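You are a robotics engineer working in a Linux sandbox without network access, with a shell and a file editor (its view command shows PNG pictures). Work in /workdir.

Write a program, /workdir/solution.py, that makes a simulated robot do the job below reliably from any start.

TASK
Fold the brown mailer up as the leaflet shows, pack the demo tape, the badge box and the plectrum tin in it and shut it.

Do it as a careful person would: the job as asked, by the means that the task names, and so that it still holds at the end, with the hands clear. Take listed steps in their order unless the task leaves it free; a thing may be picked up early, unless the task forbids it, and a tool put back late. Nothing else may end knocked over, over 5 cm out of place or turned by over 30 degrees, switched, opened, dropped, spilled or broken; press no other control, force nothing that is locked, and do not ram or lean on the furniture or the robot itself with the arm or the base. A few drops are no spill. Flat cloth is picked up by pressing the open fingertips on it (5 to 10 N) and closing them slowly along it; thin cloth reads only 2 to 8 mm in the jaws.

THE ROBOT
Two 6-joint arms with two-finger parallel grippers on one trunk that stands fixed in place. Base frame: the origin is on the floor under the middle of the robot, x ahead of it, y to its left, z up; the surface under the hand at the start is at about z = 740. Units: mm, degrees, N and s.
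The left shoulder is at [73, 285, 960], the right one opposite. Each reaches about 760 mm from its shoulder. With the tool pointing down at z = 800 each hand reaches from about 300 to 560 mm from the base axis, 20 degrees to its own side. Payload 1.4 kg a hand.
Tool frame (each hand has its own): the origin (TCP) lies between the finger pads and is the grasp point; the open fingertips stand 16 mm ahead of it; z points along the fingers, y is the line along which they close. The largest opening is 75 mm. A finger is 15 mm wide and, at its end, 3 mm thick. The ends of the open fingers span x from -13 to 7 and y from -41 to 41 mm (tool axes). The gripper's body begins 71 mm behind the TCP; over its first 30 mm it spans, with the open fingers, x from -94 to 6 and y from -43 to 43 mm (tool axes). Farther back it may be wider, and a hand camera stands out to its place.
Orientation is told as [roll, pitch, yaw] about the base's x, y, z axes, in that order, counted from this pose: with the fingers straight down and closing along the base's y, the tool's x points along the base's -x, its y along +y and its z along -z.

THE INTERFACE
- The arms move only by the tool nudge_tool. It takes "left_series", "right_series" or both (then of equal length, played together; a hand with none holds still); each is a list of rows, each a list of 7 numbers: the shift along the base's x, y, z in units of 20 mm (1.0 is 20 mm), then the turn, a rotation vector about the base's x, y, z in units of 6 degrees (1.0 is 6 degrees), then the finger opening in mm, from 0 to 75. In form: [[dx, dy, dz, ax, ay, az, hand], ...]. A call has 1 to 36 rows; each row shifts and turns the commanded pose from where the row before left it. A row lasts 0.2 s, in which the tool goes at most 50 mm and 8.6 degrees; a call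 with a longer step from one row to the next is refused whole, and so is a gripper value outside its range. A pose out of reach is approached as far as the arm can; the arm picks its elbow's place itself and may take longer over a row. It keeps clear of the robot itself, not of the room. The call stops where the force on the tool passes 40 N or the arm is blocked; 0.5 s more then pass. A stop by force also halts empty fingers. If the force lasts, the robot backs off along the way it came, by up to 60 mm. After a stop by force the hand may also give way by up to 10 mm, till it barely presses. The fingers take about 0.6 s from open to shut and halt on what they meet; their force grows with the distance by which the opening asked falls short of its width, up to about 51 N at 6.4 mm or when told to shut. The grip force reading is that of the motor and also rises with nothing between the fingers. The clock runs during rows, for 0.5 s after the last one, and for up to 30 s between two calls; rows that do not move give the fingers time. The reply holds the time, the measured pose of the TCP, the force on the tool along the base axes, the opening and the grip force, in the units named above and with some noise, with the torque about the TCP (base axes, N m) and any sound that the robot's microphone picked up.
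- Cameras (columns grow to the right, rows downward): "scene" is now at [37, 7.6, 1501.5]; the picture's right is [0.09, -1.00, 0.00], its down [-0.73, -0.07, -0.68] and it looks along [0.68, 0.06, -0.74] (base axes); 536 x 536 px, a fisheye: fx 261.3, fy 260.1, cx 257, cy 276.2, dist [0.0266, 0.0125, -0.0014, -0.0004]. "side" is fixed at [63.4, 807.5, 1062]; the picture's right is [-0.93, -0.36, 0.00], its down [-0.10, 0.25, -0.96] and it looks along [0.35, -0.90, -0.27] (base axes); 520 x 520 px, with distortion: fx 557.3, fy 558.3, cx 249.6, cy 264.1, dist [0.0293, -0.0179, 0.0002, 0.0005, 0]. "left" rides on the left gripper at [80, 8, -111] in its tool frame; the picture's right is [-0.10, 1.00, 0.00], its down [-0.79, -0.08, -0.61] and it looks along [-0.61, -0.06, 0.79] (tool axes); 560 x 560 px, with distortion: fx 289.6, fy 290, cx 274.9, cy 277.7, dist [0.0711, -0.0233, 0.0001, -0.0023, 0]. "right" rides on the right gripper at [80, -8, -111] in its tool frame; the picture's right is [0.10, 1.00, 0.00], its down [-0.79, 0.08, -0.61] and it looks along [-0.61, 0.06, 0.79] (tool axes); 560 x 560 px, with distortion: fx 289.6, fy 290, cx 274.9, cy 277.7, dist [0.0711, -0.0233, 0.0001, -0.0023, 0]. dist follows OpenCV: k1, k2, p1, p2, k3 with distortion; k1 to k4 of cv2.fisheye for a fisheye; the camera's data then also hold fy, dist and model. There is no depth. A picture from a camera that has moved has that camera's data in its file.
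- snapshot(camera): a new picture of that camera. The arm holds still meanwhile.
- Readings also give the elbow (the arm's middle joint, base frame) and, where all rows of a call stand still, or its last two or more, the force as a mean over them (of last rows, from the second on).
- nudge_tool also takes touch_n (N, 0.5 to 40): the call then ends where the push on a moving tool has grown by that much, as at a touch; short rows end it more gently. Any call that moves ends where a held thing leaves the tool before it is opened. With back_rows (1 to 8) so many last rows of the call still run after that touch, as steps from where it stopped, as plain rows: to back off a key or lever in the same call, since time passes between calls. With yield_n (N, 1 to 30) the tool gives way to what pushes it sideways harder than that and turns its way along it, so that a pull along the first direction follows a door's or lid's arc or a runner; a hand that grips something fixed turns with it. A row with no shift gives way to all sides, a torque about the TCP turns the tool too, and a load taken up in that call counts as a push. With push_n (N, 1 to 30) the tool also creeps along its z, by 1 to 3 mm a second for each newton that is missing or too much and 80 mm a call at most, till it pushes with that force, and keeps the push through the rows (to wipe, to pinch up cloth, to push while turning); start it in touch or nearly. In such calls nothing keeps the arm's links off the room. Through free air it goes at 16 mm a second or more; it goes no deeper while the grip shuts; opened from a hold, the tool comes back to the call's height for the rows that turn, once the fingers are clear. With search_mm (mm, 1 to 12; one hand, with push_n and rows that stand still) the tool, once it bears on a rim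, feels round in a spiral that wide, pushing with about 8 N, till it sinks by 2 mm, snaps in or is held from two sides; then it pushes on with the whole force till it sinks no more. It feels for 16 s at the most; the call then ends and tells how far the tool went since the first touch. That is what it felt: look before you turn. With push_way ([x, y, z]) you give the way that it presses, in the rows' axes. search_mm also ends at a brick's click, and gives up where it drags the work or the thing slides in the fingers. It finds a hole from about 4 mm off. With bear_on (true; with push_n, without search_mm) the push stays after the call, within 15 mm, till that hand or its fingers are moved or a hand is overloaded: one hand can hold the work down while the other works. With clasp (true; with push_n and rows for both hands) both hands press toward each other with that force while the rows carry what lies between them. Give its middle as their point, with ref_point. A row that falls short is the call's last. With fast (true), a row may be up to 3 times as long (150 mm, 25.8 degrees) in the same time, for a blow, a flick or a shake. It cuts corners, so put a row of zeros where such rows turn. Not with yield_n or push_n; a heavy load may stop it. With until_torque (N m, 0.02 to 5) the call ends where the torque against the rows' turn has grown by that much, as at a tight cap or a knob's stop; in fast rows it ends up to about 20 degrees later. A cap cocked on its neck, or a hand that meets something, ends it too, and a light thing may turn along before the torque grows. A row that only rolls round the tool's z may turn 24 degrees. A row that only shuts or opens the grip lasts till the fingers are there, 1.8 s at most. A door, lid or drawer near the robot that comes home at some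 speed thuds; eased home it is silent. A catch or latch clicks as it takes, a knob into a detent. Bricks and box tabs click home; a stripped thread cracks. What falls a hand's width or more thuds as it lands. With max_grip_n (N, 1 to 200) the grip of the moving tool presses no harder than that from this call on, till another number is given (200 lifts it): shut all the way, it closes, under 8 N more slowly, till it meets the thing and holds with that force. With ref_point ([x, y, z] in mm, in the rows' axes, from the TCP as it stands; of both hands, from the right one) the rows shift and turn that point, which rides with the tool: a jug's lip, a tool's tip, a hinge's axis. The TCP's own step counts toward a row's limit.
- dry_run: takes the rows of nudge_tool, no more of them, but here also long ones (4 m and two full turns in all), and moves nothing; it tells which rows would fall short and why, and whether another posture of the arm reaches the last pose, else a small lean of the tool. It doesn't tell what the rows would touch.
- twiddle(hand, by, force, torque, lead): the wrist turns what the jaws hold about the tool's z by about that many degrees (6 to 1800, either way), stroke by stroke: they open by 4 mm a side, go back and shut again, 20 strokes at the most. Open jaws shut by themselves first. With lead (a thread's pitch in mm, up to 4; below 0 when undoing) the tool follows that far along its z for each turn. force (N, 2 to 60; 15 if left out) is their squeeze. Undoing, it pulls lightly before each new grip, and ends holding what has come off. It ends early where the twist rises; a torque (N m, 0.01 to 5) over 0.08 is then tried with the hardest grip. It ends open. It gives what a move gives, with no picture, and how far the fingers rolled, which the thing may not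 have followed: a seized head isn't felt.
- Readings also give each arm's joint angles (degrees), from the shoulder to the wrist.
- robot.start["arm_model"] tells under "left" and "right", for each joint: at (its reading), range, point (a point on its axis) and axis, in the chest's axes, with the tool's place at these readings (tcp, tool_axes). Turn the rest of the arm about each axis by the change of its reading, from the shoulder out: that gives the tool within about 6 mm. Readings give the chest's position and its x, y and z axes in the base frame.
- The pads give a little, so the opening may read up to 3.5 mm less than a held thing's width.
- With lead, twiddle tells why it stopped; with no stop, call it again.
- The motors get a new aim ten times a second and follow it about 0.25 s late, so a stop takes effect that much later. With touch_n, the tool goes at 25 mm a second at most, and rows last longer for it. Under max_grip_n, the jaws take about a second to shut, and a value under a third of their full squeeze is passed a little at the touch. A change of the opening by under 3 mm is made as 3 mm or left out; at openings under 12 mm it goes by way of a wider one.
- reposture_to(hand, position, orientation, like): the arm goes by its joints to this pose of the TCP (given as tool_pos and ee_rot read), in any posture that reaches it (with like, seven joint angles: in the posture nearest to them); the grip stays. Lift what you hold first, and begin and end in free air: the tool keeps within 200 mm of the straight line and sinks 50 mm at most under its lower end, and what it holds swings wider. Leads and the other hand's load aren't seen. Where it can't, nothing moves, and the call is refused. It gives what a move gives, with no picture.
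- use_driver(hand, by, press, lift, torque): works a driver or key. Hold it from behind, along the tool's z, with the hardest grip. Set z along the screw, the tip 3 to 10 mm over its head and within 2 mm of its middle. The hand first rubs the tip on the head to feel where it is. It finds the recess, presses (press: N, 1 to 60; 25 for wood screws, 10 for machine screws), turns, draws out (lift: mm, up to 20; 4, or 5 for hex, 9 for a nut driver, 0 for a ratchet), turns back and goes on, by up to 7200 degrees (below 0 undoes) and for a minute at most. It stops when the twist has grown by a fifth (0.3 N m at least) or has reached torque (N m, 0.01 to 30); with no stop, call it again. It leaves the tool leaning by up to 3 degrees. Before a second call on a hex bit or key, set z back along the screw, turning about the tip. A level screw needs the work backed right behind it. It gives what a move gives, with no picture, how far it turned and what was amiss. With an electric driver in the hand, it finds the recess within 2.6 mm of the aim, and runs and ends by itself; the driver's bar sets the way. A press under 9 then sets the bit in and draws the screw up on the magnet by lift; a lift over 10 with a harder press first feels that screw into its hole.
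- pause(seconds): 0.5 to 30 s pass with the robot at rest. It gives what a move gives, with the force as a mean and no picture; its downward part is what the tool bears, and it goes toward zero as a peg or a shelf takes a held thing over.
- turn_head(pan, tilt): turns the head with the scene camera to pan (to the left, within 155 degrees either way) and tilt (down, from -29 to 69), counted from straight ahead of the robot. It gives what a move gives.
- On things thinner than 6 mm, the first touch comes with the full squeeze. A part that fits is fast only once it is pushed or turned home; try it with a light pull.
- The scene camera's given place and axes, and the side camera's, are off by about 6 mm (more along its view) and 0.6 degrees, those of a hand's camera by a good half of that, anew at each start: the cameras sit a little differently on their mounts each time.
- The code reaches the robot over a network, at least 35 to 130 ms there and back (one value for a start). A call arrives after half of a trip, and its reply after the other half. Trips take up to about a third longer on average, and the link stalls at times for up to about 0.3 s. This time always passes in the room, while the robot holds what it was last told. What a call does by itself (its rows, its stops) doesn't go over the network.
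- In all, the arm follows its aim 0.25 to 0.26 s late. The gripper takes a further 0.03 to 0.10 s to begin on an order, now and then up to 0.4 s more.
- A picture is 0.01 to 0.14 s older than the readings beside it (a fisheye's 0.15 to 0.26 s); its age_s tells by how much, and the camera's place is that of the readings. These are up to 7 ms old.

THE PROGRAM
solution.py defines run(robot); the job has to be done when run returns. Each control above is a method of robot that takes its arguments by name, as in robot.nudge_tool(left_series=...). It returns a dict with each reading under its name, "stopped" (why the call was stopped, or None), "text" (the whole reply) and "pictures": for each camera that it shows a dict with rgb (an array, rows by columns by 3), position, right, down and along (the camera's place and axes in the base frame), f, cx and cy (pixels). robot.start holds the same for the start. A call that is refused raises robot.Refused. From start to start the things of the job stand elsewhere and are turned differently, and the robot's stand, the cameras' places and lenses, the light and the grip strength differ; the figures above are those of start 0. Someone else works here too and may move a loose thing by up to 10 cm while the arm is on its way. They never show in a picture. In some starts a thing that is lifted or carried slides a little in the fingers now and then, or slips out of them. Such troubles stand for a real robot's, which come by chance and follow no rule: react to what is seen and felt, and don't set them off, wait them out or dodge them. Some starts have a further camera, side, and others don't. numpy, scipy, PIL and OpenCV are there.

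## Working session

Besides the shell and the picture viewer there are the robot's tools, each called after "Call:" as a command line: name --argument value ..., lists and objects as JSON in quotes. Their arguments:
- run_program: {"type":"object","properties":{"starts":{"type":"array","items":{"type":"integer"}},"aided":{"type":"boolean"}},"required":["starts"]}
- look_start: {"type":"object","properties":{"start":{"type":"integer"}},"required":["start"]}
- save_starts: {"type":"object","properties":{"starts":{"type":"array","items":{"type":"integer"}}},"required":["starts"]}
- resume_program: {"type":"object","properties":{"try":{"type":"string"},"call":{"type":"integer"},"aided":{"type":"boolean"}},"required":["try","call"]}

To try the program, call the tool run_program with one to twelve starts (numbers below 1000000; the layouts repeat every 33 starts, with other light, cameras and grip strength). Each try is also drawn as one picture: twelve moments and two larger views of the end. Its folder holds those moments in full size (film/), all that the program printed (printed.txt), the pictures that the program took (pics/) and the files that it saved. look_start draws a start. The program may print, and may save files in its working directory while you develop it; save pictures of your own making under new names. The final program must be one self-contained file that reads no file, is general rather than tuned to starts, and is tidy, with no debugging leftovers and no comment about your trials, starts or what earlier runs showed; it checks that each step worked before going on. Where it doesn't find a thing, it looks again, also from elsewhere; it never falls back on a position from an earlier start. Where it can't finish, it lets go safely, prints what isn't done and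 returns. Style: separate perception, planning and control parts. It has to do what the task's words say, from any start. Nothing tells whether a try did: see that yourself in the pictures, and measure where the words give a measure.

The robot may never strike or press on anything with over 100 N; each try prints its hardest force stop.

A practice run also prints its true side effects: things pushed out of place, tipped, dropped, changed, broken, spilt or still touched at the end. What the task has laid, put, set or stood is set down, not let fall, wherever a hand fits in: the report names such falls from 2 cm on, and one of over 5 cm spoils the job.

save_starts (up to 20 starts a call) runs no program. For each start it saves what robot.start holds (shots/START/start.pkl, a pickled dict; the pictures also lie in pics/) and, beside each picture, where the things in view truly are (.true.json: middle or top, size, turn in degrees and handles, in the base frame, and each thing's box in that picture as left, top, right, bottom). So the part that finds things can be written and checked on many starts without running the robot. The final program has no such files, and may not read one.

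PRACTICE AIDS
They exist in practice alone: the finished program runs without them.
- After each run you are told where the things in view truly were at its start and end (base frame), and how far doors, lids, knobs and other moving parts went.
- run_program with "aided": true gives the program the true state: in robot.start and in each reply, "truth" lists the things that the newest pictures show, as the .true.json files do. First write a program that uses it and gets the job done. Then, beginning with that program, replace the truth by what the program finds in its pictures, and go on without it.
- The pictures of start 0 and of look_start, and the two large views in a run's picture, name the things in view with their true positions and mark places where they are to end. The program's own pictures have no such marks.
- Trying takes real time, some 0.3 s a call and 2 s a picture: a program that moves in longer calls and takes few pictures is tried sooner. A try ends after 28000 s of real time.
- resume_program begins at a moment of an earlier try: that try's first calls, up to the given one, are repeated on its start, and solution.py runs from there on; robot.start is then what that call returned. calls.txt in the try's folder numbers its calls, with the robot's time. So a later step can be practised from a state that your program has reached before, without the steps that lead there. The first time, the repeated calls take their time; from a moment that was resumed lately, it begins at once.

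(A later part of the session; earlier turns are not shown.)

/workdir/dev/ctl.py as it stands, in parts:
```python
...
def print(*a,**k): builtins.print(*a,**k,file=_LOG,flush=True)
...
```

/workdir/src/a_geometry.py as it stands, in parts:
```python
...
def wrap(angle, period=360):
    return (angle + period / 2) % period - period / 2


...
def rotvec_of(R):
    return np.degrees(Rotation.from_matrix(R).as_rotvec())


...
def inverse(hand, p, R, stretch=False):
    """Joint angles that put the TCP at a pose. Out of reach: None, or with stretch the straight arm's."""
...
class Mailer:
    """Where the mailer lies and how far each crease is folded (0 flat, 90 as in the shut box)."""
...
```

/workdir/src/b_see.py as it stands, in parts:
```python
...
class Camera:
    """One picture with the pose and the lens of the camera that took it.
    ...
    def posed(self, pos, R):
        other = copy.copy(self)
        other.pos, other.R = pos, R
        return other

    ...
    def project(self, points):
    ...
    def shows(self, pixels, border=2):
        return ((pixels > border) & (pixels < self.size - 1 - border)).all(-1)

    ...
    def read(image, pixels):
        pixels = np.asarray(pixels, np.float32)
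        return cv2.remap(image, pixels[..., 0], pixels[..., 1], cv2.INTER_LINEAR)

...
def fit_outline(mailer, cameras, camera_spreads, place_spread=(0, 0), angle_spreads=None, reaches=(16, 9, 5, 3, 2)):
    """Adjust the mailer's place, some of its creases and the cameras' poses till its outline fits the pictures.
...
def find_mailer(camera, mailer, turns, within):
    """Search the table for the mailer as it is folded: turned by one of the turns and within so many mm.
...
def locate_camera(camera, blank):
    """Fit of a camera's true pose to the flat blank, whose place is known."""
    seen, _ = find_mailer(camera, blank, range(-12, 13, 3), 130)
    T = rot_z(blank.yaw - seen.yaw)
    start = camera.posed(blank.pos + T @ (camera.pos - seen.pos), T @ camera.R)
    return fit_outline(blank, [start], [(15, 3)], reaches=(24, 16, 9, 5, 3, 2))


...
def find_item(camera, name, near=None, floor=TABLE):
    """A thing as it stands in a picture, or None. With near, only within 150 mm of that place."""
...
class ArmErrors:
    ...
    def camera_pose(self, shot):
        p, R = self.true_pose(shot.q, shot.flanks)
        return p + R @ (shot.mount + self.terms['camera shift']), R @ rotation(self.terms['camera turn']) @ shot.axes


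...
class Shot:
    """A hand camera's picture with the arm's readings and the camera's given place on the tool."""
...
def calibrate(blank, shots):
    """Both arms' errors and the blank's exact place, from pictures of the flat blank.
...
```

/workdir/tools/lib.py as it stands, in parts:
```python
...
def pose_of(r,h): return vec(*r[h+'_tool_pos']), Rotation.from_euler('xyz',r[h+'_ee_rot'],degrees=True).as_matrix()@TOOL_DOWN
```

```bash
cd /workdir; cat dev/st.py
```

```text
def fit(h,p,R): return margin(h,p-R@TIP,R)
def rise(b,h,z=900,w=None):
    p,R=b.arm[h].true(b.arm[h].goal)
    return [Way(p,R,n=2)]*bool(b.arm[h].load.any())+[Way(V(p[0],p[1],max(p[2],z)),R,w=w)]
def item_truth(b,name):
    t=b.T[name]; return V(*t['centre'][:2],TABLE),t['yaw'],t['size']
def carry(b,h,name,to,to_yaw):
    p,yaw,size=item_truth(b,name); z=max(size[2]-25,4); best=(-1e9,)
    for k in (0,180) if size[0]>70 else (0,90,180,270):
        for lean in range(-40,41,10):
            for flip in (0,180):
                G=Rz(k)@Ry(lean)@R0; Ra,Rb=Rz(yaw)@G,Rz(to_yaw+flip)@G
                s=min(min(fit(h,q+UP*u,R) for q,R in ((p,Ra),(to,Rb)) for u in (z,z+90)),20)-abs(lean)/10-3*(k%180>0)
                if s>best[0]: best=(s,Ra,Rb)
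    s,Ra,Rb=best; print('carry',name,s); p=p+UP*z; to=to+UP*z
    b.do(h,[Way(p+UP*90,Ra,75,free=True),Way(p+UP*20,Ra),Way(p,Ra,step=8)],2)
    b.do(h,[Way(p,Ra,0,n=1)],max_grip_n=20)
    b.do(h,[Way(p+UP*90,Ra),Way(to+UP*90,Rb,free=True),Way(to+UP*15,Rb),Way(to,Rb,step=5)],2)
    b.do(h,[Way(to,Rb,75,n=3),Way(to+UP*90,Rb),park(h)],max_grip_n=200)
def press(b,h,p,R,force=22,w=0):
    b.do(h,[Way(p+UP*100,R,w,free=True),Way(p+UP*10,R),Way(p,R,step=4),Way(p,R,F=-force*UP,n=3)],1)
def wrap(a): return (a+180)%360-180
POCKETS=[((0,-125),(0,-1),(-1,1))]+[((s*x,y),(s*u,v),k) for s in (1,-1) for (x,y),(u,v),k in (((145,-63),(.7,-.7),0),((145,63),(.7,.7),0),((103,134),(.97,.25),0),((81,240),(.8,.6),0))]
def shove(b,m,x,y,yaw):
    def between(u): return Mailer(m.pos[0]+(x-m.pos[0])*u,m.pos[1]+(y-m.pos[1])*u,m.yaw+wrap(yaw-m.yaw)*u)
    def spot(h,k,u,out=0):
        p=between(u).at('base',*(V(*k[0])+out*V(*k[1])),-CARD/2); r=np.hypot(p[0]-60,p[1]-300*SG[h])
        return aim(h,p,np.interp(r,(420,600),(8,35)))
    def rate(a,c,end):
        d=unit(V(*a[0])-V(*c[0]))
        if min(d@a[1],-d@c[1])<.7: return -1e9
        out=20
        for u in (0,end/2,end):
            (p,R),(q,S)=spot('left',a,u),spot('right',c,u)
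            out=min(out,fit('left',p+UP*70,R),fit('right',q+UP*70,S),(min(p[0],q[0])-250)/2,(p[1]-q[1]-150)/4)
        return out+20*end if out>8 else out-100
    a,c,end=max(((a,c,e) for a in POCKETS for c in POCKETS if a!=c for e in (1,.7,.4)),key=lambda k:rate(*k))
    print('shove',a[0],c[0],end,rate(a,c,end))
    use={'left':a,'right':c}; n=int(end*max(abs(wrap(yaw-m.yaw))/5,np.hypot(x-m.pos[0],y-m.pos[1])/15))+2
    def at(h,u,out,z=0,**k): p,R=spot(h,use[h],u,out); return Way(p+UP*z,R,**k)
    b.go(1,**{h:[at(h,0,18,70,w=0,free=True),at(h,0,18,10),at(h,0,18,F=-3*UP,step=4)] for h in SG})
    b.go(1,**{h:[at(h,0,-8,F=-3*UP,step=8)] for h in SG})
    b.go(2,**{h:[at(h,end*k/n,-8,F=-3*UP,n=1) for k in range(1,n+1)] for h in SG})
    b.go(**{h:[at(h,end,8,n=2),at(h,end,10,100)] for h in SG})

class Edge:
    """poses of the outer finger's pad at the free edge of a flat-lying flap"""
    def __init__(s,m,root,edge,along,cam):
        _,u,d,_=PANELS[root]; s.u=m.way('base',*u); s.L=edge-d; s.cam=cam
        s.o=m.at('base',*(V(*u)*d+along),-CARD/2); s.pad=np.sign(s.tool(0)[:,1]@s.u)
    def tool(s,t): c,n=cs(t); return hand(c*UP+n*s.u,s.cam)
    def at(s,a,dr,t,f=0,fp=0,z=0,**k):
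        c,n=cs(a); rad=c*s.u+n*UP
        return Way(s.o+(s.L+dr)*rad+UP*z,s.tool(t),F=-f*rad+fp*(c*UP-n*s.u),pad=s.pad,**k)
def flick(b,h,e,push,load,top):
    b.do(h,[e.at(0,14,10,z=80,w=75,free=True)])
    for i in range(4):
        b.do(h,[e.at(0,14,10,z=14,step=20),e.at(0,12,10,z=-1.5,step=5),e.at(0,0,10,2,z=-1.5,step=6),e.at(0,0,10,push,z=-1,n=2)],1)
        b.do(h,[e.at(top*k/4,0,10,push,load*min(k/2.5,1),n=1) for k in (1,2,3,4)])
        a=b.arm[h]; r=np.linalg.norm(a.true(t=a.tip)[0]-e.o)
        if r>e.L-13:
            b.do(h,[e.at(top*.6,0,10,push*.7,load/2,n=1),e.at(top*.25,0,10,push/3,n=1),e.at(top*.25,16,10,n=2)]); return True
        b.do(h,[e.at(top,16,10,n=2)])
    return False
def front_wall(b,sg):
    m=b.truth(); hl,h=HAND[sg],HAND[-sg]; x=-sg*30
    c,n=cs(40)
    press(b,hl,m.at('base',-x,8,1.35),hand(m.way('base',-.25*sg*n,n,c),V(-1,0,0)))
    m=b.truth(); e=Edge(m,'front',129.5,V(x,0),m.way('base',-sg,0))
    flick(b,h,e,7,4.5,33)
    def push(a,r,t,f=0,**k):
        mm=m.bent({'front':a}); return Way(mm.at('front',x,-56.5-r,-4),e.tool(t),F=f*mm.way('front',0,0,1),**k)
    b.do(h,[push(12,95,50,w=0,n=7),push(5,85,55),push(7,62,55,step=8)],1)
    b.do(h,[push(a,r,t,f,n=2) for a,r,t,f in ((20,58,55,1),(35,55,55,2.5),(50,55,50,3.5),(70,55,45,4),(90,55,40,4))],1)
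    b.do(h,[push(a,55,38,4,n=2) for a in (110,130,145)],1)
    b.do(h,[push(162,55,38,4,n=3)],1)
    b.rest(3)
    b.do(h,[push(a,55,38,f,n=2) for a,f in ((140,2),(115,1),(90,0),(70,0))]+[push(70,100,38)],1)
    b.go(**{h:[park(h)],hl:rise(b,hl,820)+[park(hl)]}); b.snap('scene'); print(b.tr())
def grab(b,h,p,R,w=50,out=60,free=True):
    b.do(h,[Way(p-R[:,2]*out,R,w,free=free),Way(p,R,step=15)],1)
    b.do(h,[Way(p,R,0,n=1)])
    return b.arm[h].width>1.2
def let_go(b,h,out=60,w=50):
    p,R=b.arm[h].true(b.arm[h].goal)
    return [Way(p,R,n=2)]*bool(b.arm[h].load.any())+[Way(p,R,w,n=3),Way(p-out*R[:,2],R)]
def lid_pinch(m,sg): c,n=cs(35); return m.pinch('lid',(-sg*104,197),(-sg*n,c),(-sg,0))
def back_scoop(b,sg):
    m=b.truth(); h,hl=HAND[sg],HAND[-sg]
    anchor=lambda m,**k:Way(*m.pinch('front',(-sg*20,-104.5),(-.2*sg,-1),(-sg,0)),**k)
    w=anchor(m); grab(b,hl,w.p,w.R)
    m=Mailer(410,-95*sg,(-22,202)[sg<0],m.ang)
    R=lid_pinch(m.bent({'back':45}),sg)[1]; pad=np.sign(-R[2,1])
    def under(y,z,**k): return Way(m.at('lid',-sg*100,y,z-CARD/2),R,pad=pad,**k)
    b.go(1,**{hl:[anchor(m,step=15),anchor(m.tipped(('outer',sg),12),F=UP,n=4)],h:[under(275,90,w=75,free=True)]})
    b.do(h,[under(262,22),under(255,13,step=8),under(205,13,step=15)],1)
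    b.do(hl,[anchor(m,n=4),anchor(m,n=1)]+[anchor(m,w=50,n=3),Way(anchor(m).p+60*UP,anchor(m).R)])
    back_over(b,sg,m)
def back_over(b,sg,m):
    h,hl=HAND[sg],HAND[-sg]; c,n=cs(10)
    press(b,hl,m.at('base',0,-20,1.35),hand(m.way('base',-.2*sg,-n,c),m.way('base',-sg,0)))
    m=b.truth(); R=lid_pinch(m.bent({'back':45}),sg)[1]; pad=np.sign(-R[2,1])
    def bend(a,l,down=0,**k):
        mm=m.bent({'back':a,'lid':l}); top=mm.at('back',-sg*90,129.5)
        Mb=min(.004*a+.03,.22); Ml=np.clip(.004*l,-.2,.2)
        F=(Mb-Ml)/.073*mm.way('back',0,0,1) if a<=115 else -UP*(Mb-Ml)/.073/cs(180-a)[0]
        return Way(*lid_pinch(mm,sg),F=F-down*(UP if a>115 else mm.way('back',0,1)),M=Ml*m.way('base',1,0),at=top,**k)
    b.do(h,[Way(lid_pinch(m.bent({'back':a,'lid':a*.35}),sg)[0],R,pad=pad) for a in (10,22)]+[bend(35,12,pad=pad),bend(38,10,pad=pad,w=0,n=5)],2)
    for a,l,d in ((55,-5,1),(75,-24,2),(95,-46,3),(110,-62,3),(122,-74,1)):
        b.do(h,[bend(a,l,d)],1)
    b.do(hl,rise(b,hl,850)+[park(hl)])
    for a,l,d in ((130,-90,0),(140,-76,4),(146,-70,8)):
        b.do(h,[bend(a,l,d)],1)
    b.rest(4)
    b.do(h,[Way(*lid_pinch(m.bent({'back':a,'lid':l}),sg),F=-2*UP) for a,l in ((130,-66),(110,-58),(85,-48))],1)
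    b.do(h,let_go(b,h)); b.snap(h); b.snap('scene')
def move_box(b,x,y,yaw):
    for _ in range(4):
        m=b.truth(); dy=wrap(yaw-m.yaw)
        if abs(dy)<4 and np.hypot(x-m.pos[0],y-m.pos[1])<12: return
        def at(k,u):
            h,cam,lean=k; c,n=cs(lean)
            return Mailer(m.pos[0]+(x-m.pos[0])*u,m.pos[1]+(y-m.pos[1])*u,m.yaw+dy*u,{'front':m.ang['front']+(87-m.ang['front'])*min(2*u,1)}).pinch('front',(0,-104.5),(n,-c),(cam,0))
        def rate(k,end):
            p,R=at(k,0); q,S=at(k,end)
            out=min([fit(k[0],*at(k,end*u)) for u in (0,.5,1)]+[fit(k[0],p-60*R[:,2],R),fit(k[0],q-60*S[:,2],S)])
            return min(out,25)+30*end-abs(k[2])/10 if out>12 else out-100
        k,end=max((((h,cam,lean),end) for h in SG for cam in (1,-1) for lean in (-20,0,20) for end in (1,.75,.5,.3)),key=lambda k:rate(*k))
        print('move',k,end,rate(k,end)); h=k[0]; grab(b,h,*at(k,0)); n=int(end*abs(dy)/10)+2
        b.do(h,[Way(*at(k,end*u/n),F=.5*UP,step=15) for u in range(1,n+1)],2)
        b.do(h,let_go(b,h)+[park(h)])
def hold_flap(b,s):
    m=b.truth(); press(b,HAND[s*-1],m.at('base',s*200,-20,1.35),hand(m.way('base',.2*s,-.1,1),V(-1,0,0)),18)
def ear(b,k,s,top=152,wait=3):
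    m=b.truth(); h=HAND[-s]; sy,cam,lean,wall=((-1,-1,10,'front'),(1,1,22,'back'))[k=='bear']; c,n=cs(lean); a0=m.ang[k,s]
    def held(a,w=88 if k=='fear' else 90,r=105):
        return m.bent({(k,s):a,wall:w}).pinch((k,s),(s*120,sy*r),(s*n,sy*c),(s*cam,0))
    a1=max(a0,15); R=held(a1)[1]; p=held(a0,m.ang[wall],108)[0]+m.way('base',0,sy*3)
    b.do(h,[Way(p+UP*70,R,40,free=True),Way(p,R,step=15)],1)
    b.do(h,[Way(*held(a1),w=0,n=5)],2)
    if b.arm[h].width<1.2: raise Halt
    b.do(h,[Way(*held(u),n=1) for u in np.linspace(a1,top,21)[1:]],1)
    b.rest(wait)
    b.do(h,[Way(*held(u),n=1) for u in np.linspace(top,95,9)[1:]],1)
    p,R=held(95)
    b.do(h,[Way(p,R,30,n=3),Way(p+UP*70,R)]); b.snap(h); print(b.tr())
def ears(b):
    for s in (1,-1):
        hold_flap(b,-s)
        if b.truth().ang['fear',s]<60: ear(b,'fear',s,wait=8)
        ear(b,'bear',s,wait=15 if s>0 else 3)
        b.go(**{HAND[-s]:[park(HAND[-s])],HAND[s]:rise(b,HAND[s],850)+[park(HAND[s])]})
    b.snap('scene')
def side_wall(b,s):
    m=b.truth(); h,hl=HAND[-s],HAND[s]; c,n=cs(20)
    if m.ang['inner',-s]>60: anchor=lambda m,**k:Way(m.at('base',-s*87.3,-5,42),hand(m.way('base',0,-n,c),m.way('base',0,-1)),**k)
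    else: anchor=lambda m,**k:Way(*m.bent({('bear',-s):90}).pinch(('bear',-s),(-s*117,105),(-s*cs(28)[1],cs(28)[0]),(-s,0)),**k)
    w=anchor(m)
    if not grab(b,hl,w.p,w.R,40): raise Halt
    def tool(t,f=18): c,n=cs(f); return hand(m.way('base',s*cs(t)[1],-n*cs(t)[0],c*cs(t)[0]),m.way('base',0,-1))
    def under(x,z,**k): return Way(m.at('base',s*x,-5,z),tool(55),**k)
    m=m.bent({'back':90})
    b.go(1,**{hl:[anchor(m,F=-5*UP,n=5),anchor(m.tipped(('outer',-s),9),F=-2*UP,n=4,M=.1*m.way('base',0,-s))],h:[under(275,80,w=0,free=True)]})
    b.do(h,[under(262,22),under(255,14,step=8),under(217,14,step=15)],1)
    b.do(hl,[anchor(m,n=4),anchor(m.bent({'back':91}),F=-12*UP,n=5)])
    m=b.truth()
    shape=lambda a,f,g=None:m.bent({('outer',s):a,('top',s):min(f*.7,70),('inner',s):f-min(f*.7,70)})
    def push(a,f,t,force,y=-5,lean=18,**k):
        mm=shape(a,f); return Way(mm.at(('inner',s),s*215.5,y,-CARD),tool(t,lean),F=force*mm.way(('inner',s),0,0,1),**k)
    pad=np.sign(tool(0)[:,1]@m.way('base',-s,0))
    b.do(h,[push(20,12,55,.5),push(42,15,50,1,5,25),push(66,16,38,1.2,15,35),push(85,22,25,1.2,22,45,w=56,pad=pad,n=6)],1)
    b.do(h,[push(*k,22,45,pad=pad) for k in ((89,48,16,1.5),(89,70,10,2.5))],1)
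    def roll(beta,r,t=0,gap=0,force=3):
        cb,sb=cs(beta); x=84.5-r*cb-1.35*sb
        return Way(m.at('base',s*x,22,76-r*sb+1.35*cb),tool(t,45),92+gap-x,F=-force*cb*UP,pad=pad,n=3)
    b.do(h,[roll(3,42,6,4),roll(20,42,3,1),roll(40,44),roll(58,50)],1)
    def at(z,w,f=0,**k): return Way(m.at('base',s*(91.8-max(w,9)/2),22,z),tool(0,45),w,F=-f*UP,at=m.at('base',s*87,-40,75),**k)
    b.do(h,[at(24,26,1,n=3)])
    b.do(h,[at(34,0,0,n=3)],2)
    b.do(h,[at(28,0,0,n=2)],1,max_grip_n=6)
    b.do(h,[at(18,0,8,n=3)],1)
    b.do(h,[at(17,0,18,n=3)],1)
    b.do(h,[at(17,0,0,n=3),at(18,30,n=3),at(95,30)],max_grip_n=200); b.snap(h); print(b.tr())
    b.go(**{h:[park(h)],hl:let_go(b,hl,70,35)+[park(hl)]}); b.snap('scene'); print(b.tr())
def side_tool(m,s,t,f): c,n=cs(f); return hand(m.way('base',s*cs(t)[1],-n*cs(t)[0],c*cs(t)[0]),m.way('base',0,-1))
def notch(b,s,y=-20,force=12):
    m=b.truth(); h=HAND[-s]; R=side_tool(m,s,55,45); p=m.at('base',s*89,y,69)
    b.do(h,[Way(p-60*R[:,2],R,16,free=True),Way(p-14*R[:,2],R),Way(p+2*UP,R,step=5),Way(p,R,F=-force*UP,n=3)],1)
def unnotch(b,s):
    h=HAND[-s]; p,R=b.arm[h].true(b.arm[h].goal); return [Way(p,R,n=2),Way(p-60*R[:,2],R)]
def lid_tool(m,s,lam,psi=68): c,n=cs(psi); m=m.bent({'lid':lam}); return hand(m.way('lid',s*n,c),m.way('lid',s*c,-n))
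def raise_lid(b,s,top=25):
    m=b.truth(); h=HAND[-s]; R=lid_tool(m,s,0)
    b.do(h,[Way(m.at('base',s*180,140,130),R,0,free=True),Way(m.at('base',s*170,140,100),R),Way(m.at('base',s*98,140,100),R)],1)
    def at(a,f): mm=m.bent({'lid':a}); return Way(mm.at('lid',s*98,192,-5),lid_tool(m,s,max(a,0)*.4),F=f*mm.way('lid',0,0,1),n=2)
    b.do(h,[at(-45,.5),at(-30,1.5),at(-15,2),at(0,2.5)],1)
    b.do(h,[at(12,2.5),at(top,2.5)],1)
    b.rest(2)
    b.do(h,[at(10,1),at(-5,0),at(-20,0)],1)
    p,R=b.arm[h].true(b.arm[h].goal)
    b.do(h,[Way(p+m.way('base',s*80,0),R)]); b.snap('scene'); print(b.tr())
def hold_wall(b,s,force=16):
    m=b.truth(); h=HAND[-s]; c,n=cs(52); spot=lambda m:(m.at('base',s*87.3,-12,56),hand(m.way('base',0,-n,c),m.way('base',0,-1)))
    p,R=spot(m)
    b.do(h,[Way(p+UP*45+m.way('base',0,-45),R,45,free=True),Way(p,R,step=15)],1)
    b.do(h,[Way(p,R,0,n=3)],1)
    if b.arm[h].width<5: raise Halt
    m=Mailer(425,0,-90); p,R=spot(m)
    b.do(h,[Way(p,R,step=12),Way(p,R,F=-force*UP,at=m.at('base',s*72,0,48),n=4)],1)
def wing(b,s):
    m=b.truth(); h=HAND[-s]; lam=m.ang['lid']; R=lid_tool(m,s,lam+5); pad=np.sign(R[:,1]@m.way('lid',0,0,1))
    def at(x,z,w=None,a=0,f=0,d=0,l=180,**k):
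        mm=m.bent({('wing',s):a,'lid':lam+d})
        return Way(mm.at('lid',s*x,l,z),R,w,F=f*mm.way(('wing',s),0,0,1),pad=pad,**k)
    b.do(h,[at(190,-15,62,free=True),at(125,-12)],1)
    b.do(h,[at(125,0,f=.5,n=2),at(122,20,a=25,f=1.5,d=12,n=3)],1)
    b.do(h,[at(112,40,a=50,f=2,d=14,n=3)],1)
    b.do(h,[at(95,48,a=70,f=2.5,d=10,n=2),at(80,45,a=88,f=2.5,d=4,n=2)],1)
    b.do(h,[at(55,36,42,a=120,f=2.5,n=4)],1)
    b.do(h,[at(40,17,20,a=150,f=2.5,n=4)],1)
    b.rest(3)
    b.do(h,[at(55,36,42,a=120,f=1,n=3),at(80,45,62,n=3),at(110,45),at(190,45)],1); b.snap(h); b.snap('scene'); print(b.tr())
def free_wall(b,s):
    h=HAND[-s]; m=b.truth(); p,R=b.arm[h].true(b.arm[h].goal)
    return [Way(p,R,n=3),Way(p,R,45,n=3),Way(p+UP*45+m.way('base',0,-45),R),park(h)]
def flap(b,h='left'):
    m=b.truth(); s=-SG[h]; c,n=cs(31); lam=m.ang['lid']
    def pin(l,a): return m.bent({'lid':l,'flap':a}).pinch('flap',(s*30,268),(s*n,c),(s,0))
    R=pin(0,18)[1]; p=pin(lam,0)[0]
    b.do(h,[Way(p-55*R[:,2],R,70,free=True),Way(p,R,step=15)],1)
    b.do(h,[Way(*pin(0,18),w=0,n=5)],2)
    if b.arm[h].width<1.2: raise Halt
    def bend(l,a,down=3,**k):
        mm=m.bent({'lid':l,'flap':a})
        Mf=.0035*min(a,20+.344*a); Ml=.0037*max(l-lam,-20+.344*l)
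        return Way(*pin(l,a),F=(Ml-Mf)/.11*mm.way('lid',0,0,1),M=Mf*m.way('base',1,0),at=mm.at('lid',s*20,239),**k)
    for l,a in ((-8,50),(-20,80),(-30,100),(-40,116)): b.do(h,[bend(l,a)],1)
    b.rest(2)
    b.do(h,[Way(*pin(l,a)) for l,a in ((-30,90),(-20,68))],1)
    b.do(h,let_go(b,h,60,40)); b.snap(h); b.snap('scene'); print(b.tr())
def lid_hand(m,s,t,lean=30): c,n=cs(lean); return hand(m.way('base',s*n,-c*cs(t)[1],c*cs(t)[0]),m.way('base',s,0))
def shut(b,h,err=ZERO):
    m=b.truth(); m.pos=m.pos+err; s=-SG[h]; x=-s*12; tool=lambda t:lid_hand(m,s,t,28); pad=np.sign(tool(0)[:,1]@m.way('base',0,-1)); d=46
    def on(l,a,t=None,w=75,f=0,H=0,out=0,**k):
        mm=m.bent({'lid':l,'flap':a}); p=mm.at('flap',x,239+d,-1.35-out)
        if t is None: t=l-90+a/2; w=min(np.linalg.norm(p-mm.at('lid',x,239-d,-1.35)),75)
        return Way(p,tool(t),w,F=-f*UP+H*m.way('base',0,1),pad=pad,**k)
    l0,a0=m.ang['lid'],m.ang['flap']
    notch(b,-s,-15,18)
    b.do(h,rise(b,h,1000,75)+[on(l0,a0,14,out=30,free=True),on(l0,a0,14,f=.5,step=8)],1)
    for k in ((l0+9,a0+8,12),(20,a0+10,3),(32,a0+8,-5),(41,a0+8)):
        b.do(h,[on(*k,f=1.5,step=12)],1)
    for l,a,H in ((41,85,.8),(42,100,1.7),(45,114,2.5),(53,115,2.5),(60,115,2.5)):
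        b.do(h,[on(l,a,f=2.2,H=H,n=3)],1)
    b.snap('scene')
    def lid(a,t,w,f,**k): return Way(m.bent({'lid':a}).at('lid',x,239-d,-1.35),tool(t),w,F=-f*UP,pad=-pad,**k)
    b.do(h,[lid(68,17,51,3,n=3)],1)
    b.do(h,[lid(76,5,54,3.5,n=3)],1)
    b.go(1,**{h:[lid(78,2,75,3.5,n=3)],OTHER[h]:unnotch(b,-s)+[park(OTHER[h])]})
    b.do(h,[lid(90,2,75,5,n=3)],1)
    b.do(h,[lid(90,2,75,8,n=3)],2)
    p=lid(90,2,75,0).p
    b.do(h,[lid(90,2,75,0,n=3),Way(p+UP*70,tool(2),pad=-pad,step=10)]); b.snap(h); print(b.tr()); b.do(h,[park(h)]); b.rest(10); b.snap('scene'); print(b.tr())
def pack(b,h,name,xy,along,lean,depth,w):
    m=b.truth(); p,yaw,size=item_truth(b,name); z=size[2]-depth
    c,n=cs(lean); Rb=hand(m.way('base',n*along[0],n*along[1],c),m.way('base',*along)); to=m.at('base',*xy,CARD/2+z); p=p+UP*z
    a=np.degrees(np.arctan2(*m.way('base',*along)[1::-1]))
    Ra=max((Rz(yaw-a+f)@Rb for f in (0,180)),key=lambda R:min(fit(h,p,R),fit(h,p+UP*100,R)))
    print(name,p,yaw,fit(h,p,Ra),fit(h,to,Rb))
    b.do(h,[Way(p+UP*90,Ra,75,free=True),Way(p+UP*20,Ra),Way(p,Ra,step=8)],2)
    b.do(h,[Way(p,Ra,0,n=1)],max_grip_n=25)
    b.do(h,[Way(p+UP*120,Ra),Way(to+UP*115+m.way('base',-SG[h]*200,-20-xy[1]),Rb),Way(to+UP*115+m.way('base',0,-20-xy[1]),Rb),Way(to+UP*90,Rb)],1); b.snap(h)
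    b.do(h,[Way(to+UP*15,Rb,step=15),Way(to,Rb,step=5),Way(to,Rb,F=-UP,n=2)],2); b.snap(h)
    b.do(h,[Way(to,Rb,w,n=4),Way(to+UP*110,Rb,step=15)],max_grip_n=200); b.snap(h); b.do(h,[Way(to+UP*140+m.way('base',-SG[h]*200,-20-xy[1]),Rb)])
    m=b.truth(); t=b.T[name]; print(name,(V(*t['centre'])-m.pos)@m.R,t['yaw']-m.yaw,t['tilt'])
```

```bash
cd /workdir; cat tools/lib.py; cat mk.sh last.sh show.sh; cat tools/mont.py; ls runs | tail -30; ls tmp | head -80; cat tmp/c1.py
```

```text
import glob,pickle,json,time,sys
for f_ in sorted(glob.glob('/workdir/src/[a-b]_*.py')): exec(compile(open(f_).read(),f_,'exec'))
np.set_printoptions(precision=2,suppress=True,linewidth=200)
def loadpic(f):
    d=json.load(open(f[:-4]+'.json')); d['rgb']=cv2.imread(f)[:,:,::-1].copy(); return d
def save(f,im): cv2.imwrite(f,np.ascontiguousarray(np.clip(im,0,255).astype(np.uint8)[:,:,::-1]))
def overlay(cam,m,S=1,label=''):
    im=cv2.resize(np.clip(cam.rgb*(200/np.percentile(cam.bright,95)),0,255).astype(np.uint8),None,fx=S,fy=S); o,l,w=RIM.outline(m,cam)
    if len(o):
        px=cam.project(RIM.carried(m,o,l)); f,g=card_edges(cam,px,w,3); g&=abs(((f-px)*w).sum(1))<1.2
        for p,k in zip(px,g): cv2.circle(im,tuple(np.int32((p+.5)*S)),1,(0,255,0) if k else (255,0,255),-1)
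    cv2.putText(im,str(label),(4,16),0,.55,(255,255,0),1); return im
def grid(ims,cols,size=440,f='/workdir/tmp/m.png'):
    ims=[cv2.resize(i,(size,size),interpolation=cv2.INTER_AREA) for i in ims]; ims+=[0*ims[0]]*(-len(ims)%cols)
    save(f,np.vstack([np.hstack(ims[k:k+cols]) for k in range(0,len(ims),cols)]))
def pose_of(r,h): return vec(*r[h+'_tool_pos']), Rotation.from_euler('xyz',r[h+'_ee_rot'],degrees=True).as_matrix()@TOOL_DOWN
cd /workdir; cat dev/kin_.py dev/cam.py dev/geo.py dev/ctl.py "$@" > solution.py; python3 -m py_compile solution.py
ls -d /workdir/runs/* | sort | tail -${1:-1} | head -1
cd /workdir; R=$(sh last.sh); cut -c1-260 $R/log.txt | tail -${3:-80}; python3 tools/mont.py tmp/m.png ${1:-4} ${2:-0.75} $(ls $R/pics/*png | grep -v 000_ | tail -${4:-16})
import sys,cv2,numpy as np,glob
# mont.py out cols scale files...
out,cols,sc=sys.argv[1],int(sys.argv[2]),float(sys.argv[3])
ims=[]
for f in sys.argv[4:]:
    im=cv2.imread(f); c=np.zeros((560,560,3),np.uint8); c[:im.shape[0],:im.shape[1]]=im[:560,:560]
    if 'left' in f.split('/')[-1] or 'right' in f.split('/')[-1]: c=np.ascontiguousarray(c[::-1,::-1])
    c=cv2.resize(c,None,fx=sc,fy=sc,interpolation=cv2.INTER_CUBIC if sc>1 else cv2.INTER_AREA)
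    cv2.putText(c,f.split('/')[-1][:-4],(5,15),0,0.5,(0,255,255),1); ims.append(c)
while len(ims)%cols: ims.append(ims[0]*0)
cv2.imwrite(out,np.vstack([np.hstack(ims[i:i+cols]) for i in range(0,len(ims),cols)]))
045_start31
046_start31
047_start31
048_start31
049_start31
050_start31
051_start31
052_start31
053_start31
054_start31
055_start31
056_start31
057_start31
058_start31
059_start31
060_start31
061_start31
062_start31
063_start31
064_start31
065_start31
066_start31
067_start31
068_start31
069_start0
069_start13
069_start21
069_start31
069_start4
069_start9
a.py
c1.py
c2.py
c3.py
c4.py
c5.py
cal.pkl
g.py
i1.py
i2.py
i3.py
log.txt
m.png
m2.png
m3.png
p1.py
p2.py
p3.py
p4.py
p5.py
p6.py
p7.py
p8.py
exec(open('/workdir/tools/lib.py').read())
out={}; ims=[]
for f in sorted(glob.glob('runs/069*/rec.pkl')):
    D=pickle.load(open(f,'rb')); t=D['rec'][0]['m']; m=Mailer(*t['centre'][:2],t['yaw'])
    c=Camera(D['first']['scene']); t0=time.time(); b,s=find_blank(c); F=fit_outline(b,[c],[(0,0)],(20,6)); t1=time.time()
    print(f,'scene',s.round(2),F.mailer.pos-m.pos,round(wrap(F.mailer.yaw-m.yaw),1),F.matched,F.expected,round(t1-t0,1))
    L=[]
    for e in D['rec']:
        c=Camera(e['pic']); F=locate_camera(c,m); k=F.cameras[0]
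        L.append(dict(h=e['h'],read=pose_of(e['r'],e['h']),given=(c.pos,c.R),seen=(k.pos,k.R),info=F.information[:6,:6],n=F.matched,N=F.expected,dir=e['dir'],goal=e['goal'],cmd=e['cmd'],r=e['r']))
        if len(L)%22==7: ims.append(overlay(k,m,1,f'{f[9:16]} {F.matched}/{F.expected}'))
    print([l['n'] for l in L],round((time.time()-t1)/44,2)); out[f]=(m,L)
pickle.dump({k:((*m.pos[:2],m.yaw),L) for k,(m,L) in out.items()},open('tmp/cal.pkl','wb')); grid(ims,4,380)
```

View /workdir/start0/pics/000_scene.png

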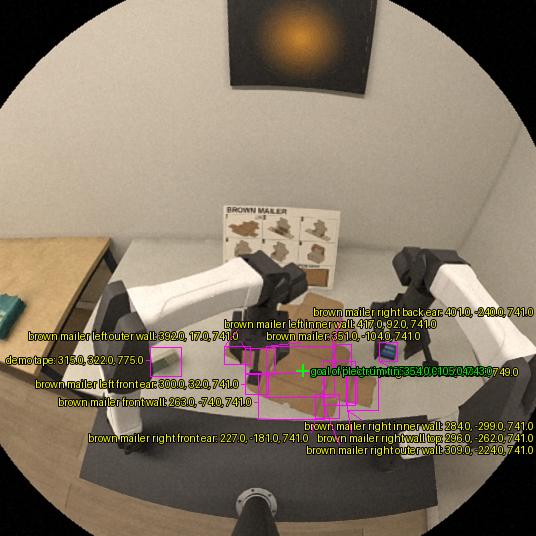

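```bash
cd /workdir; ls runs/069_start0 runs/069_start0/pics | head -30; ls shots | tr '\n' ' '; ls shots/0 shots/0/pics; python3 -c "
import pickle
D=pickle.load(open('runs/069_start0/rec.pkl','rb'))
print(D.keys()); print(D['rec'][0].keys()); print(D['rec'][0]['r'].keys()); print({k:v for k,v in D['rec'][0]['pic'].items() if k!='rgb'}); print(D['rec'][0]['r']['text'])
for k,v in D['T'].items(): print(k,v)
"
```

```text
runs/069_start0:
calls.txt
film
film.png
log.txt
pics
printed.txt
rec.pkl
solution.py
state.pkl

runs/069_start0/pics:
000_left.json
000_left.png
000_right.json
000_right.png
000_scene.json
000_scene.png
000_side.json
000_side.png
003_scene.json
003_scene.png
004_left.json
004_left.png
005_right.json
005_right.png
007_left.json
007_left.png
010_left.json
010_left.png
0 1 10 11 12 13 14 15 16 17 18 19 2 20 21 22 23 24 25 26 27 28 29 3 30 31 32 4 5 6 7 8 9 shots/0:
pics
start.pkl

shots/0/pics:
000_left.json
000_left.png
000_left.true.json
000_right.json
000_right.png
000_right.true.json
000_scene.json
000_scene.png
000_scene.true.json
000_side.json
000_side.png
000_side.true.json
dict_keys(['rec', 'first', 'T', 'r0', 'start'])
dict_keys(['h', 'm', 'pic', 'r', 'goal', 'q0', 'cmd', 'dir'])
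dict_keys(['stopped', 'text', 'clock', 'left_tool_pos', 'left_ee_rot', 'left_force', 'left_mean force', 'left_ft_torque', 'left_width', 'left_grip_force', 'left_joint angles', 'left_elbow', 'right_tool_pos', 'right_ee_rot', 'right_force', 'right_mean force', 'right_ft_torque', 'right_width', 'right_grip_force', 'right_joint angles', 'right_elbow', "left joints allow a turn about the tool's z of", 'chest position', 'chest axes', 'head pan, tilt', 'truth'])
{'position': array([234.7,  33.9, 978.5]), 'right': array([0.8866, 0.2926, 0.3582]), 'down': array([ 0.0163, -0.7938,  0.608 ]), 'along': array([ 0.4622, -0.5332, -0.7085]), 'f': 289.6, 'cx': 274.9, 'cy': 277.7, 'fy': 290.0, 'dist': array([ 0.0711, -0.0233,  0.0001, -0.0023,  0.    ]), 'model': 'radial', 'age_s': 0.029}
clock: 8.3
left_tool_pos: [297.8, -36.1, 878.5]
left_ee_rot: [20.7, -4.7, -67.5]
left_force: [-0.4, 1.9, -0.4]
left_mean force: [-0.94, 1.95, -0.13]
left_ft_torque: [-0.02, 0.03, -0.02]
left_width: 75.0
left_grip_force: 0.1
left_joint angles: [63.2, 37.5, 0.0, 79.8, 56.5, 110.3, -4.6]
left_elbow: [141.0, 139.1, 1170.1]
right_tool_pos: [320.8, -396.0, 1116.1]
right_ee_rot: [-0.6, -30.1, -20.1]
right_force: [-0.6, 0.5, -0.3]
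right_mean force: [0.42, -0.03, -0.8]
right_ft_torque: [0.02, 0.0, -0.03]
right_width: 75.0
right_grip_force: 0.1
right_joint angles: [-19.7, -9.5, 0.0, 83.4, 76.0, 90.8, 0.3]
right_elbow: [38.0, -292.0, 1219.9]
left joints allow a turn about the tool's z of: [110.0, -120.0]
chest position: [0.2, 0.1, 959.8]
chest axes: [[1.0, 0.0, 0.0], [0.0, 1.0, 0.0], [0.0, 0.0, 1.0]]
head pan, tilt: [0.1, 61.9]
brown mailer {'name': 'brown mailer', 'centre': [351.0, -104.0, 741.0], 'size': [181.0, 113.0, 3.0], 'yaw': -109.0, 'tilt': 0, 'foot_top_z': [740.0, 743.0]}
demo tape {'name': 'demo tape', 'centre': [315.0, 322.0, 775.0], 'size': [110.0, 17.0, 70.0], 'yaw': -53.0, 'tilt': 0, 'foot_top_z': [740.0, 810.0]}
inside {'name': 'brown mailer inside', 'top': [354.0, -105.0, 743.0], 'size': [137.0, 86.0], 'yaw': -109.0}
badge box {'name': 'badge box', 'centre': [414.0, -403.0, 749.0], 'size': [58.0, 50.0, 18.0], 'yaw': -108.0, 'tilt': 0, 'foot_top_z': [740.0, 758.0]}
plectrum tin {'name': 'plectrum tin', 'centre': [431.0, -503.0, 748.0], 'size': [62.0, 42.0, 17.0], 'yaw': -37.0, 'tilt': 0, 'foot_top_z': [740.0, 757.0]}
left front ear {'name': 'brown mailer left front ear', 'centre': [300.0, 32.0, 741.0], 'handles': [[310.0, 49.0, 741.0]], 'moves': 'turns', 'axis': [0.95, -0.32, 0.0], 'pivot': [290.0, 9.0, 741.0], 'now': -0.0, 'shut_open': [90.0, 0.0]}
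front wall {'name': 'brown mailer front wall', 'centre': [263.0, -74.0, 741.0], 'moves': 'turns', 'axis': [0.32, 0.95, 0.0], 'pivot': [297.0, -86.0, 741.0], 'now': 0.0, 'shut_open': [90.0, 0.0]}
left outer wall {'name': 'brown mailer left outer wall', 'centre': [392.0, 17.0, 741.0], 'moves': 'turns', 'axis': [0.95, -0.32, 0.0], 'pivot': [380.0, -18.0, 741.0], 'now': -0.0, 'shut_open': [90.0, 0.0]}
left wall top {'name': 'brown mailer left wall top', 'centre': [405.0, 54.0, 741.0], 'moves': 'turns', 'axis': [0.95, -0.32, 0.0], 'pivot': [404.0, 51.0, 741.0], 'now': 0.0, 'shut_open': [90.0, 0.0]}
right inner wall {'name': 'brown mailer right inner wall', 'centre': [284.0, -299.0, 741.0], 'handles': [[274.0, -326.0, 741.0]], 'moves': 'turns', 'axis': [-0.95, 0.32, 0.0], 'pivot': [295.0, -265.0, 741.0], 'now': 0.0, 'shut_open': [90.0, 0.0]}
right wall top {'name': 'brown mailer right wall top', 'centre': [296.0, -262.0, 741.0], 'moves': 'turns', 'axis': [-0.95, 0.32, 0.0], 'pivot': [297.0, -259.0, 741.0], 'now': 0.0, 'shut_open': [90.0, 0.0]}
left inner wall {'name': 'brown mailer left inner wall', 'centre': [417.0, 92.0, 741.0], 'handles': [[427.0, 118.0, 741.0]], 'moves': 'turns', 'axis': [0.95, -0.32, 0.0], 'pivot': [406.0, 58.0, 741.0], 'now': 0.0, 'shut_open': [90.0, 0.0]}
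right outer wall {'name': 'brown mailer right outer wall', 'centre': [309.0, -224.0, 741.0], 'moves': 'turns', 'axis': [-0.95, 0.32, 0.0], 'pivot': [321.0, -190.0, 741.0], 'now': -0.0, 'shut_open': [90.0, 0.0]}
right front ear {'name': 'brown mailer right front ear', 'centre': [227.0, -181.0, 741.0], 'handles': [[225.0, -200.0, 741.0]], 'moves': 'turns', 'axis': [-0.95, 0.32, 0.0], 'pivot': [234.0, -156.0, 741.0], 'now': -0.0, 'shut_open': [90.0, 0.0]}
right back ear {'name': 'brown mailer right back ear', 'centre': [401.0, -240.0, 741.0], 'handles': [[391.0, -257.0, 741.0]], 'moves': 'turns', 'axis': [-0.95, 0.32, 0.0], 'pivot': [411.0, -217.0, 741.0], 'now': 0.0, 'shut_open': [90.0, 0.0]}
left back ear {'name': 'brown mailer left back ear', 'centre': [474.0, -27.0, 741.0], 'handles': [[476.0, -8.0, 741.0]], 'moves': 'turns', 'axis': [0.95, -0.32, 0.0], 'pivot': [468.0, -52.0, 741.0], 'now': 0.0, 'shut_open': [90.0, 0.0]}
right lid wing {'name': 'brown mailer right lid wing', 'centre': [490.0, -264.0, 741.0], 'handles': [[491.0, -295.0, 741.0]], 'moves': 'turns', 'axis': [-0.95, 0.32, 0.0], 'pivot': [498.0, -238.0, 741.0], 'now': 0.0, 'shut_open': [90.0, 0.0]}
```

```bash
cd /workdir; cat > tmp/l1.py <<'E'
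exec(open('/workdir/tools/lib.py').read())
fs=sorted(glob.glob('runs/069_start*/pics/*_left.png')+glob.glob('runs/069_start*/pics/*_right.png')+glob.glob('runs/06*_start31/pics/*_left.png'))
best=[]
for f in fs:
    d=json.load(open(f[:-4]+'.json')); p=np.array(d['position']); a=np.array(d['along'])
    t=np.array([720,0,840.])-p; n=np.linalg.norm(t); 
    if t@a/n>.85: best.append((n,f))
print(sorted(best)[:8])
E
python3 tmp/l1.py; python3 - <<'E'
import cv2
im=cv2.imread('/workdir/runs/069_start0/pics/003_scene.png'); cv2.imwrite('/workdir/tmp/m.png',cv2.resize(im,None,fx=1.8,fy=1.8,interpolation=cv2.INTER_CUBIC))
E
```

```text
[(np.float64(433.7925080035385), 'runs/069_start9/pics/007_left.png'), (np.float64(497.09778716063505), 'runs/069_start9/pics/012_left.png'), (np.float64(508.22557983635573), 'runs/069_start4/pics/052_left.png'), (np.float64(509.0371106314352), 'runs/069_start31/pics/017_left.png'), (np.float64(509.0371106314352), 'runs/069_start31/pics/017_left.png'), (np.float64(509.33597948701794), 'runs/069_start21/pics/054_left.png'), (np.float64(509.9690774939202), 'runs/069_start13/pics/022_left.png'), (np.float64(515.2064246493827), 'runs/069_start4/pics/060_right.png')]
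```

View /workdir/tmp/m.png

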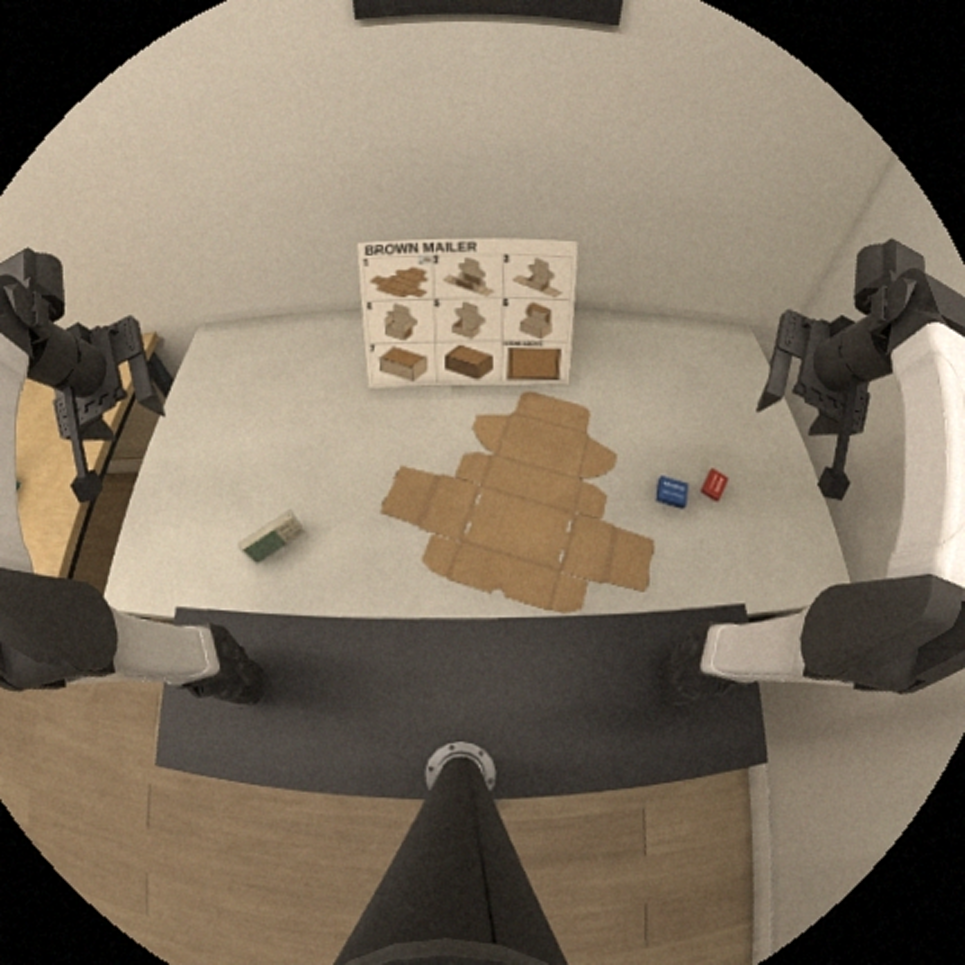

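```bash
cd /workdir; sed -i 's/^LABEL = .*/LABEL = ((-0.45, 0.14), (0.06, 0.96))/' src/b_see.py; cat > tmp/t1.py <<'E'
exec(open('/workdir/tools/lib.py').read())
for f in sorted(glob.glob('runs/069*/rec.pkl')):
    D=pickle.load(open(f,'rb')); t=D['rec'][0]['m']; m=Mailer(*t['centre'][:2],t['yaw'])
    c=Camera(D['first']['scene']); t0=time.time(); b,s=find_mailer(c,Mailer(400,0,0),range(0,360,4),1000); F=fit_outline(b,[c],[(0,0)],(20,6)); t1=time.time()
    shots=[]
    for e in D['rec']:
        h=e['h']; p,R=pose_of(e['r'],h); cam=Camera(e['pic'])
        shots.append(Shot(h,cam,inverse(h,p,R),e['dir'],(cam.pos-p)@R,R.T@cam.R))
    use=shots[::2]
    errs,blank,count=calibrate(F.mailer,use); t2=time.time()
    print(f,'scene',round(s,2),F.mailer.pos-m.pos,round(wrap(F.mailer.yaw-m.yaw),1),'cal',blank.pos-m.pos,round(wrap(blank.yaw-m.yaw),2),count,round(t1-t0,1),round(t2-t1,1))
    L=locate_camera(c,blank); sc=L.cameras[0]; print('  scene moved',sc.pos-c.pos,rotvec_of(sc.R@c.R.T),L.matched,L.expected)
    for n in SIZES:
        T=D['T'][n]; it=find_item(sc,n)
        print('  ',n,'scene',None if it is None else ((it.foot-T['centre'])[:2],round(wrap(it.yaw-T['yaw'],360 if n==TAPE else 180))),end=' | ')
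        E=[]
        for s_ in shots:
            cam=s_.camera.posed(*errs[s_.hand].camera_pose(s_))
            if cam.shows(cam.project(vec(*T['centre'])),40) and (vec(*T['centre'])-cam.pos)@cam.R[:,2]>50:
                it=find_item(cam,n)
                E.append('-' if it is None else '%d,%d,%d'%(*(it.foot-T['centre'])[:2],wrap(it.yaw-T['yaw'],360 if n==TAPE else 180)))
        print(*E)
E
python3 tmp/t1.py
```

```text
runs/069_start0/rec.pkl scene 0.89 [9.17 7.48 0.  ] 0.5 cal [ 0.46 -1.93  0.  ] -0.17 7 0.2 3.3
  scene moved [-5.12 -6.09  9.67] [ 0.14  0.39 -0.72] 300 300
   demo tape scene None | - - - - - - - -
   badge box scene None | - - - - - - - - - 0,-3,3 - - - 0,-6,9 0,-3,5 - 0,-4,0 - - - -
   plectrum tin scene None | - - - - - - - - - - - 0,-7,-11 0,0,-11 0,-6,-4 -
runs/069_start13/rec.pkl scene 0.89 [-0.53 11.62  0.  ] -0.7 cal [2.42 1.89 0.  ] -0.37 7 0.2 3.3
  scene moved [-0.62  2.67  5.8 ] [-1.01 -0.12  0.09] 281 304
   demo tape scene None | - - - - - - - - - - - - - - - - - - -
   badge box scene None | 3,0,-1 3,0,-2 4,1,1 4,0,0 2,1,0 - - - - - - - - - - 3,1,0 3,1,0 3,1,0 3,2,0 2,2,0 2,1,0 2,1,0 2,1,0 2,0,0
   plectrum tin scene None | 6,0,4 - 5,0,5 - 5,0,3 2,2,8 - - - 3,-1,4 - - 3,-1,-2 - 3,0,-1 - 4,0,5 4,-1,4 - 4,2,0 4,3,3 4,3,-1 4,3,-6 - - 5,2,0 4,3,0 4,3,-1 - 2,2,1 4,1,0 3,2,-8
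runs/069_start21/rec.pkl scene 0.88 [ 6.32 12.91  0.  ] 0.1 cal [-3.85  1.14  0.  ] -0.04 7 0.2 2.9
  scene moved [-12.07   1.27   9.22] [-0.79  0.14 -0.37] 293 299
   demo tape scene None | - - - - -1,2,1 - - -1,2,0 - - - - - - - - - - - - - -
   badge box scene None | - -4,-1,-1 - - -3,1,-1 - - - - - - - -3,-1,2 -4,0,2 -3,0,0 -4,0,2 -3,0,0 -4,0,0 - -4,2,0 -4,2,0 -
   plectrum tin scene None | -3,0,-12 - - - - - -5,0,-8 -4,0,-10 -4,0,-5 -3,0,-9
runs/069_start31/rec.pkl scene 0.94 [13.94 -7.4   0.  ] 0.8 cal [ 0.65 -0.54  0.  ] 0.28 8 0.2 3.1
  scene moved [-5.56  4.22 -0.42] [ 0.36  0.41 -0.36] 296 300
   demo tape scene (array([-2.96,  1.25]), 1) | - - - - -1,3,-1 - - - - - - - - - - - 0,3,-3
   badge box scene None | 1,-1,1 1,1,3 2,0,2 - - - - - - - - - - - - 2,2,-5
   plectrum tin scene (array([-3.06, -4.81]), 7) | - - 0,1,4 0,-1,2 0,0,6 1,0,-6 - - - - - 0,-3,-3 - 0,0,3 0,0,7 0,1,5 0,1,0 0,1,3 - - 0,1,-4 0,1,1 - -1,1,-3 -1,0,-1 -1,0,-1 0,0,-2
runs/069_start4/rec.pkl scene 0.88 [ 4.8  -3.72  0.  ] 0.1 cal [4.9  1.68 0.  ] -0.08 7 0.2 2.9
  scene moved [-5.47  0.89  6.26] [ 0.44 -0.16 -0.09] 270 303
   demo tape scene (array([2.24, 3.77]), 3) | - - - - - - - - - - -
   badge box scene None | - - - - - - - 8,2,0
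   plectrum tin scene (array([ 0.01, -3.26]), 7) | 6,0,4 6,0,4 - - - - - - 2,0,-5 - - - - 3,1,-3 6,0,3 6,1,3 5,-1,3 5,2,2 - 5,0,3 - - -
runs/069_start9/rec.pkl scene 0.95 [18.2  -1.86  0.  ] 0.8 cal [ 4.9  -1.34  0.  ] -0.08 8 0.2 3.1
  scene moved [-1.44 -4.31 -5.18] [ 0.86  0.7  -0.52] 303 303
   demo tape scene None | - - - - - - - - - - - - - - - - - - - - - - - - - -
   badge box scene None | - - - - - - - -
   plectrum tin scene None | 5,-1,3 - - - - 6,-4,2 4,-2,0 5,0,0
```

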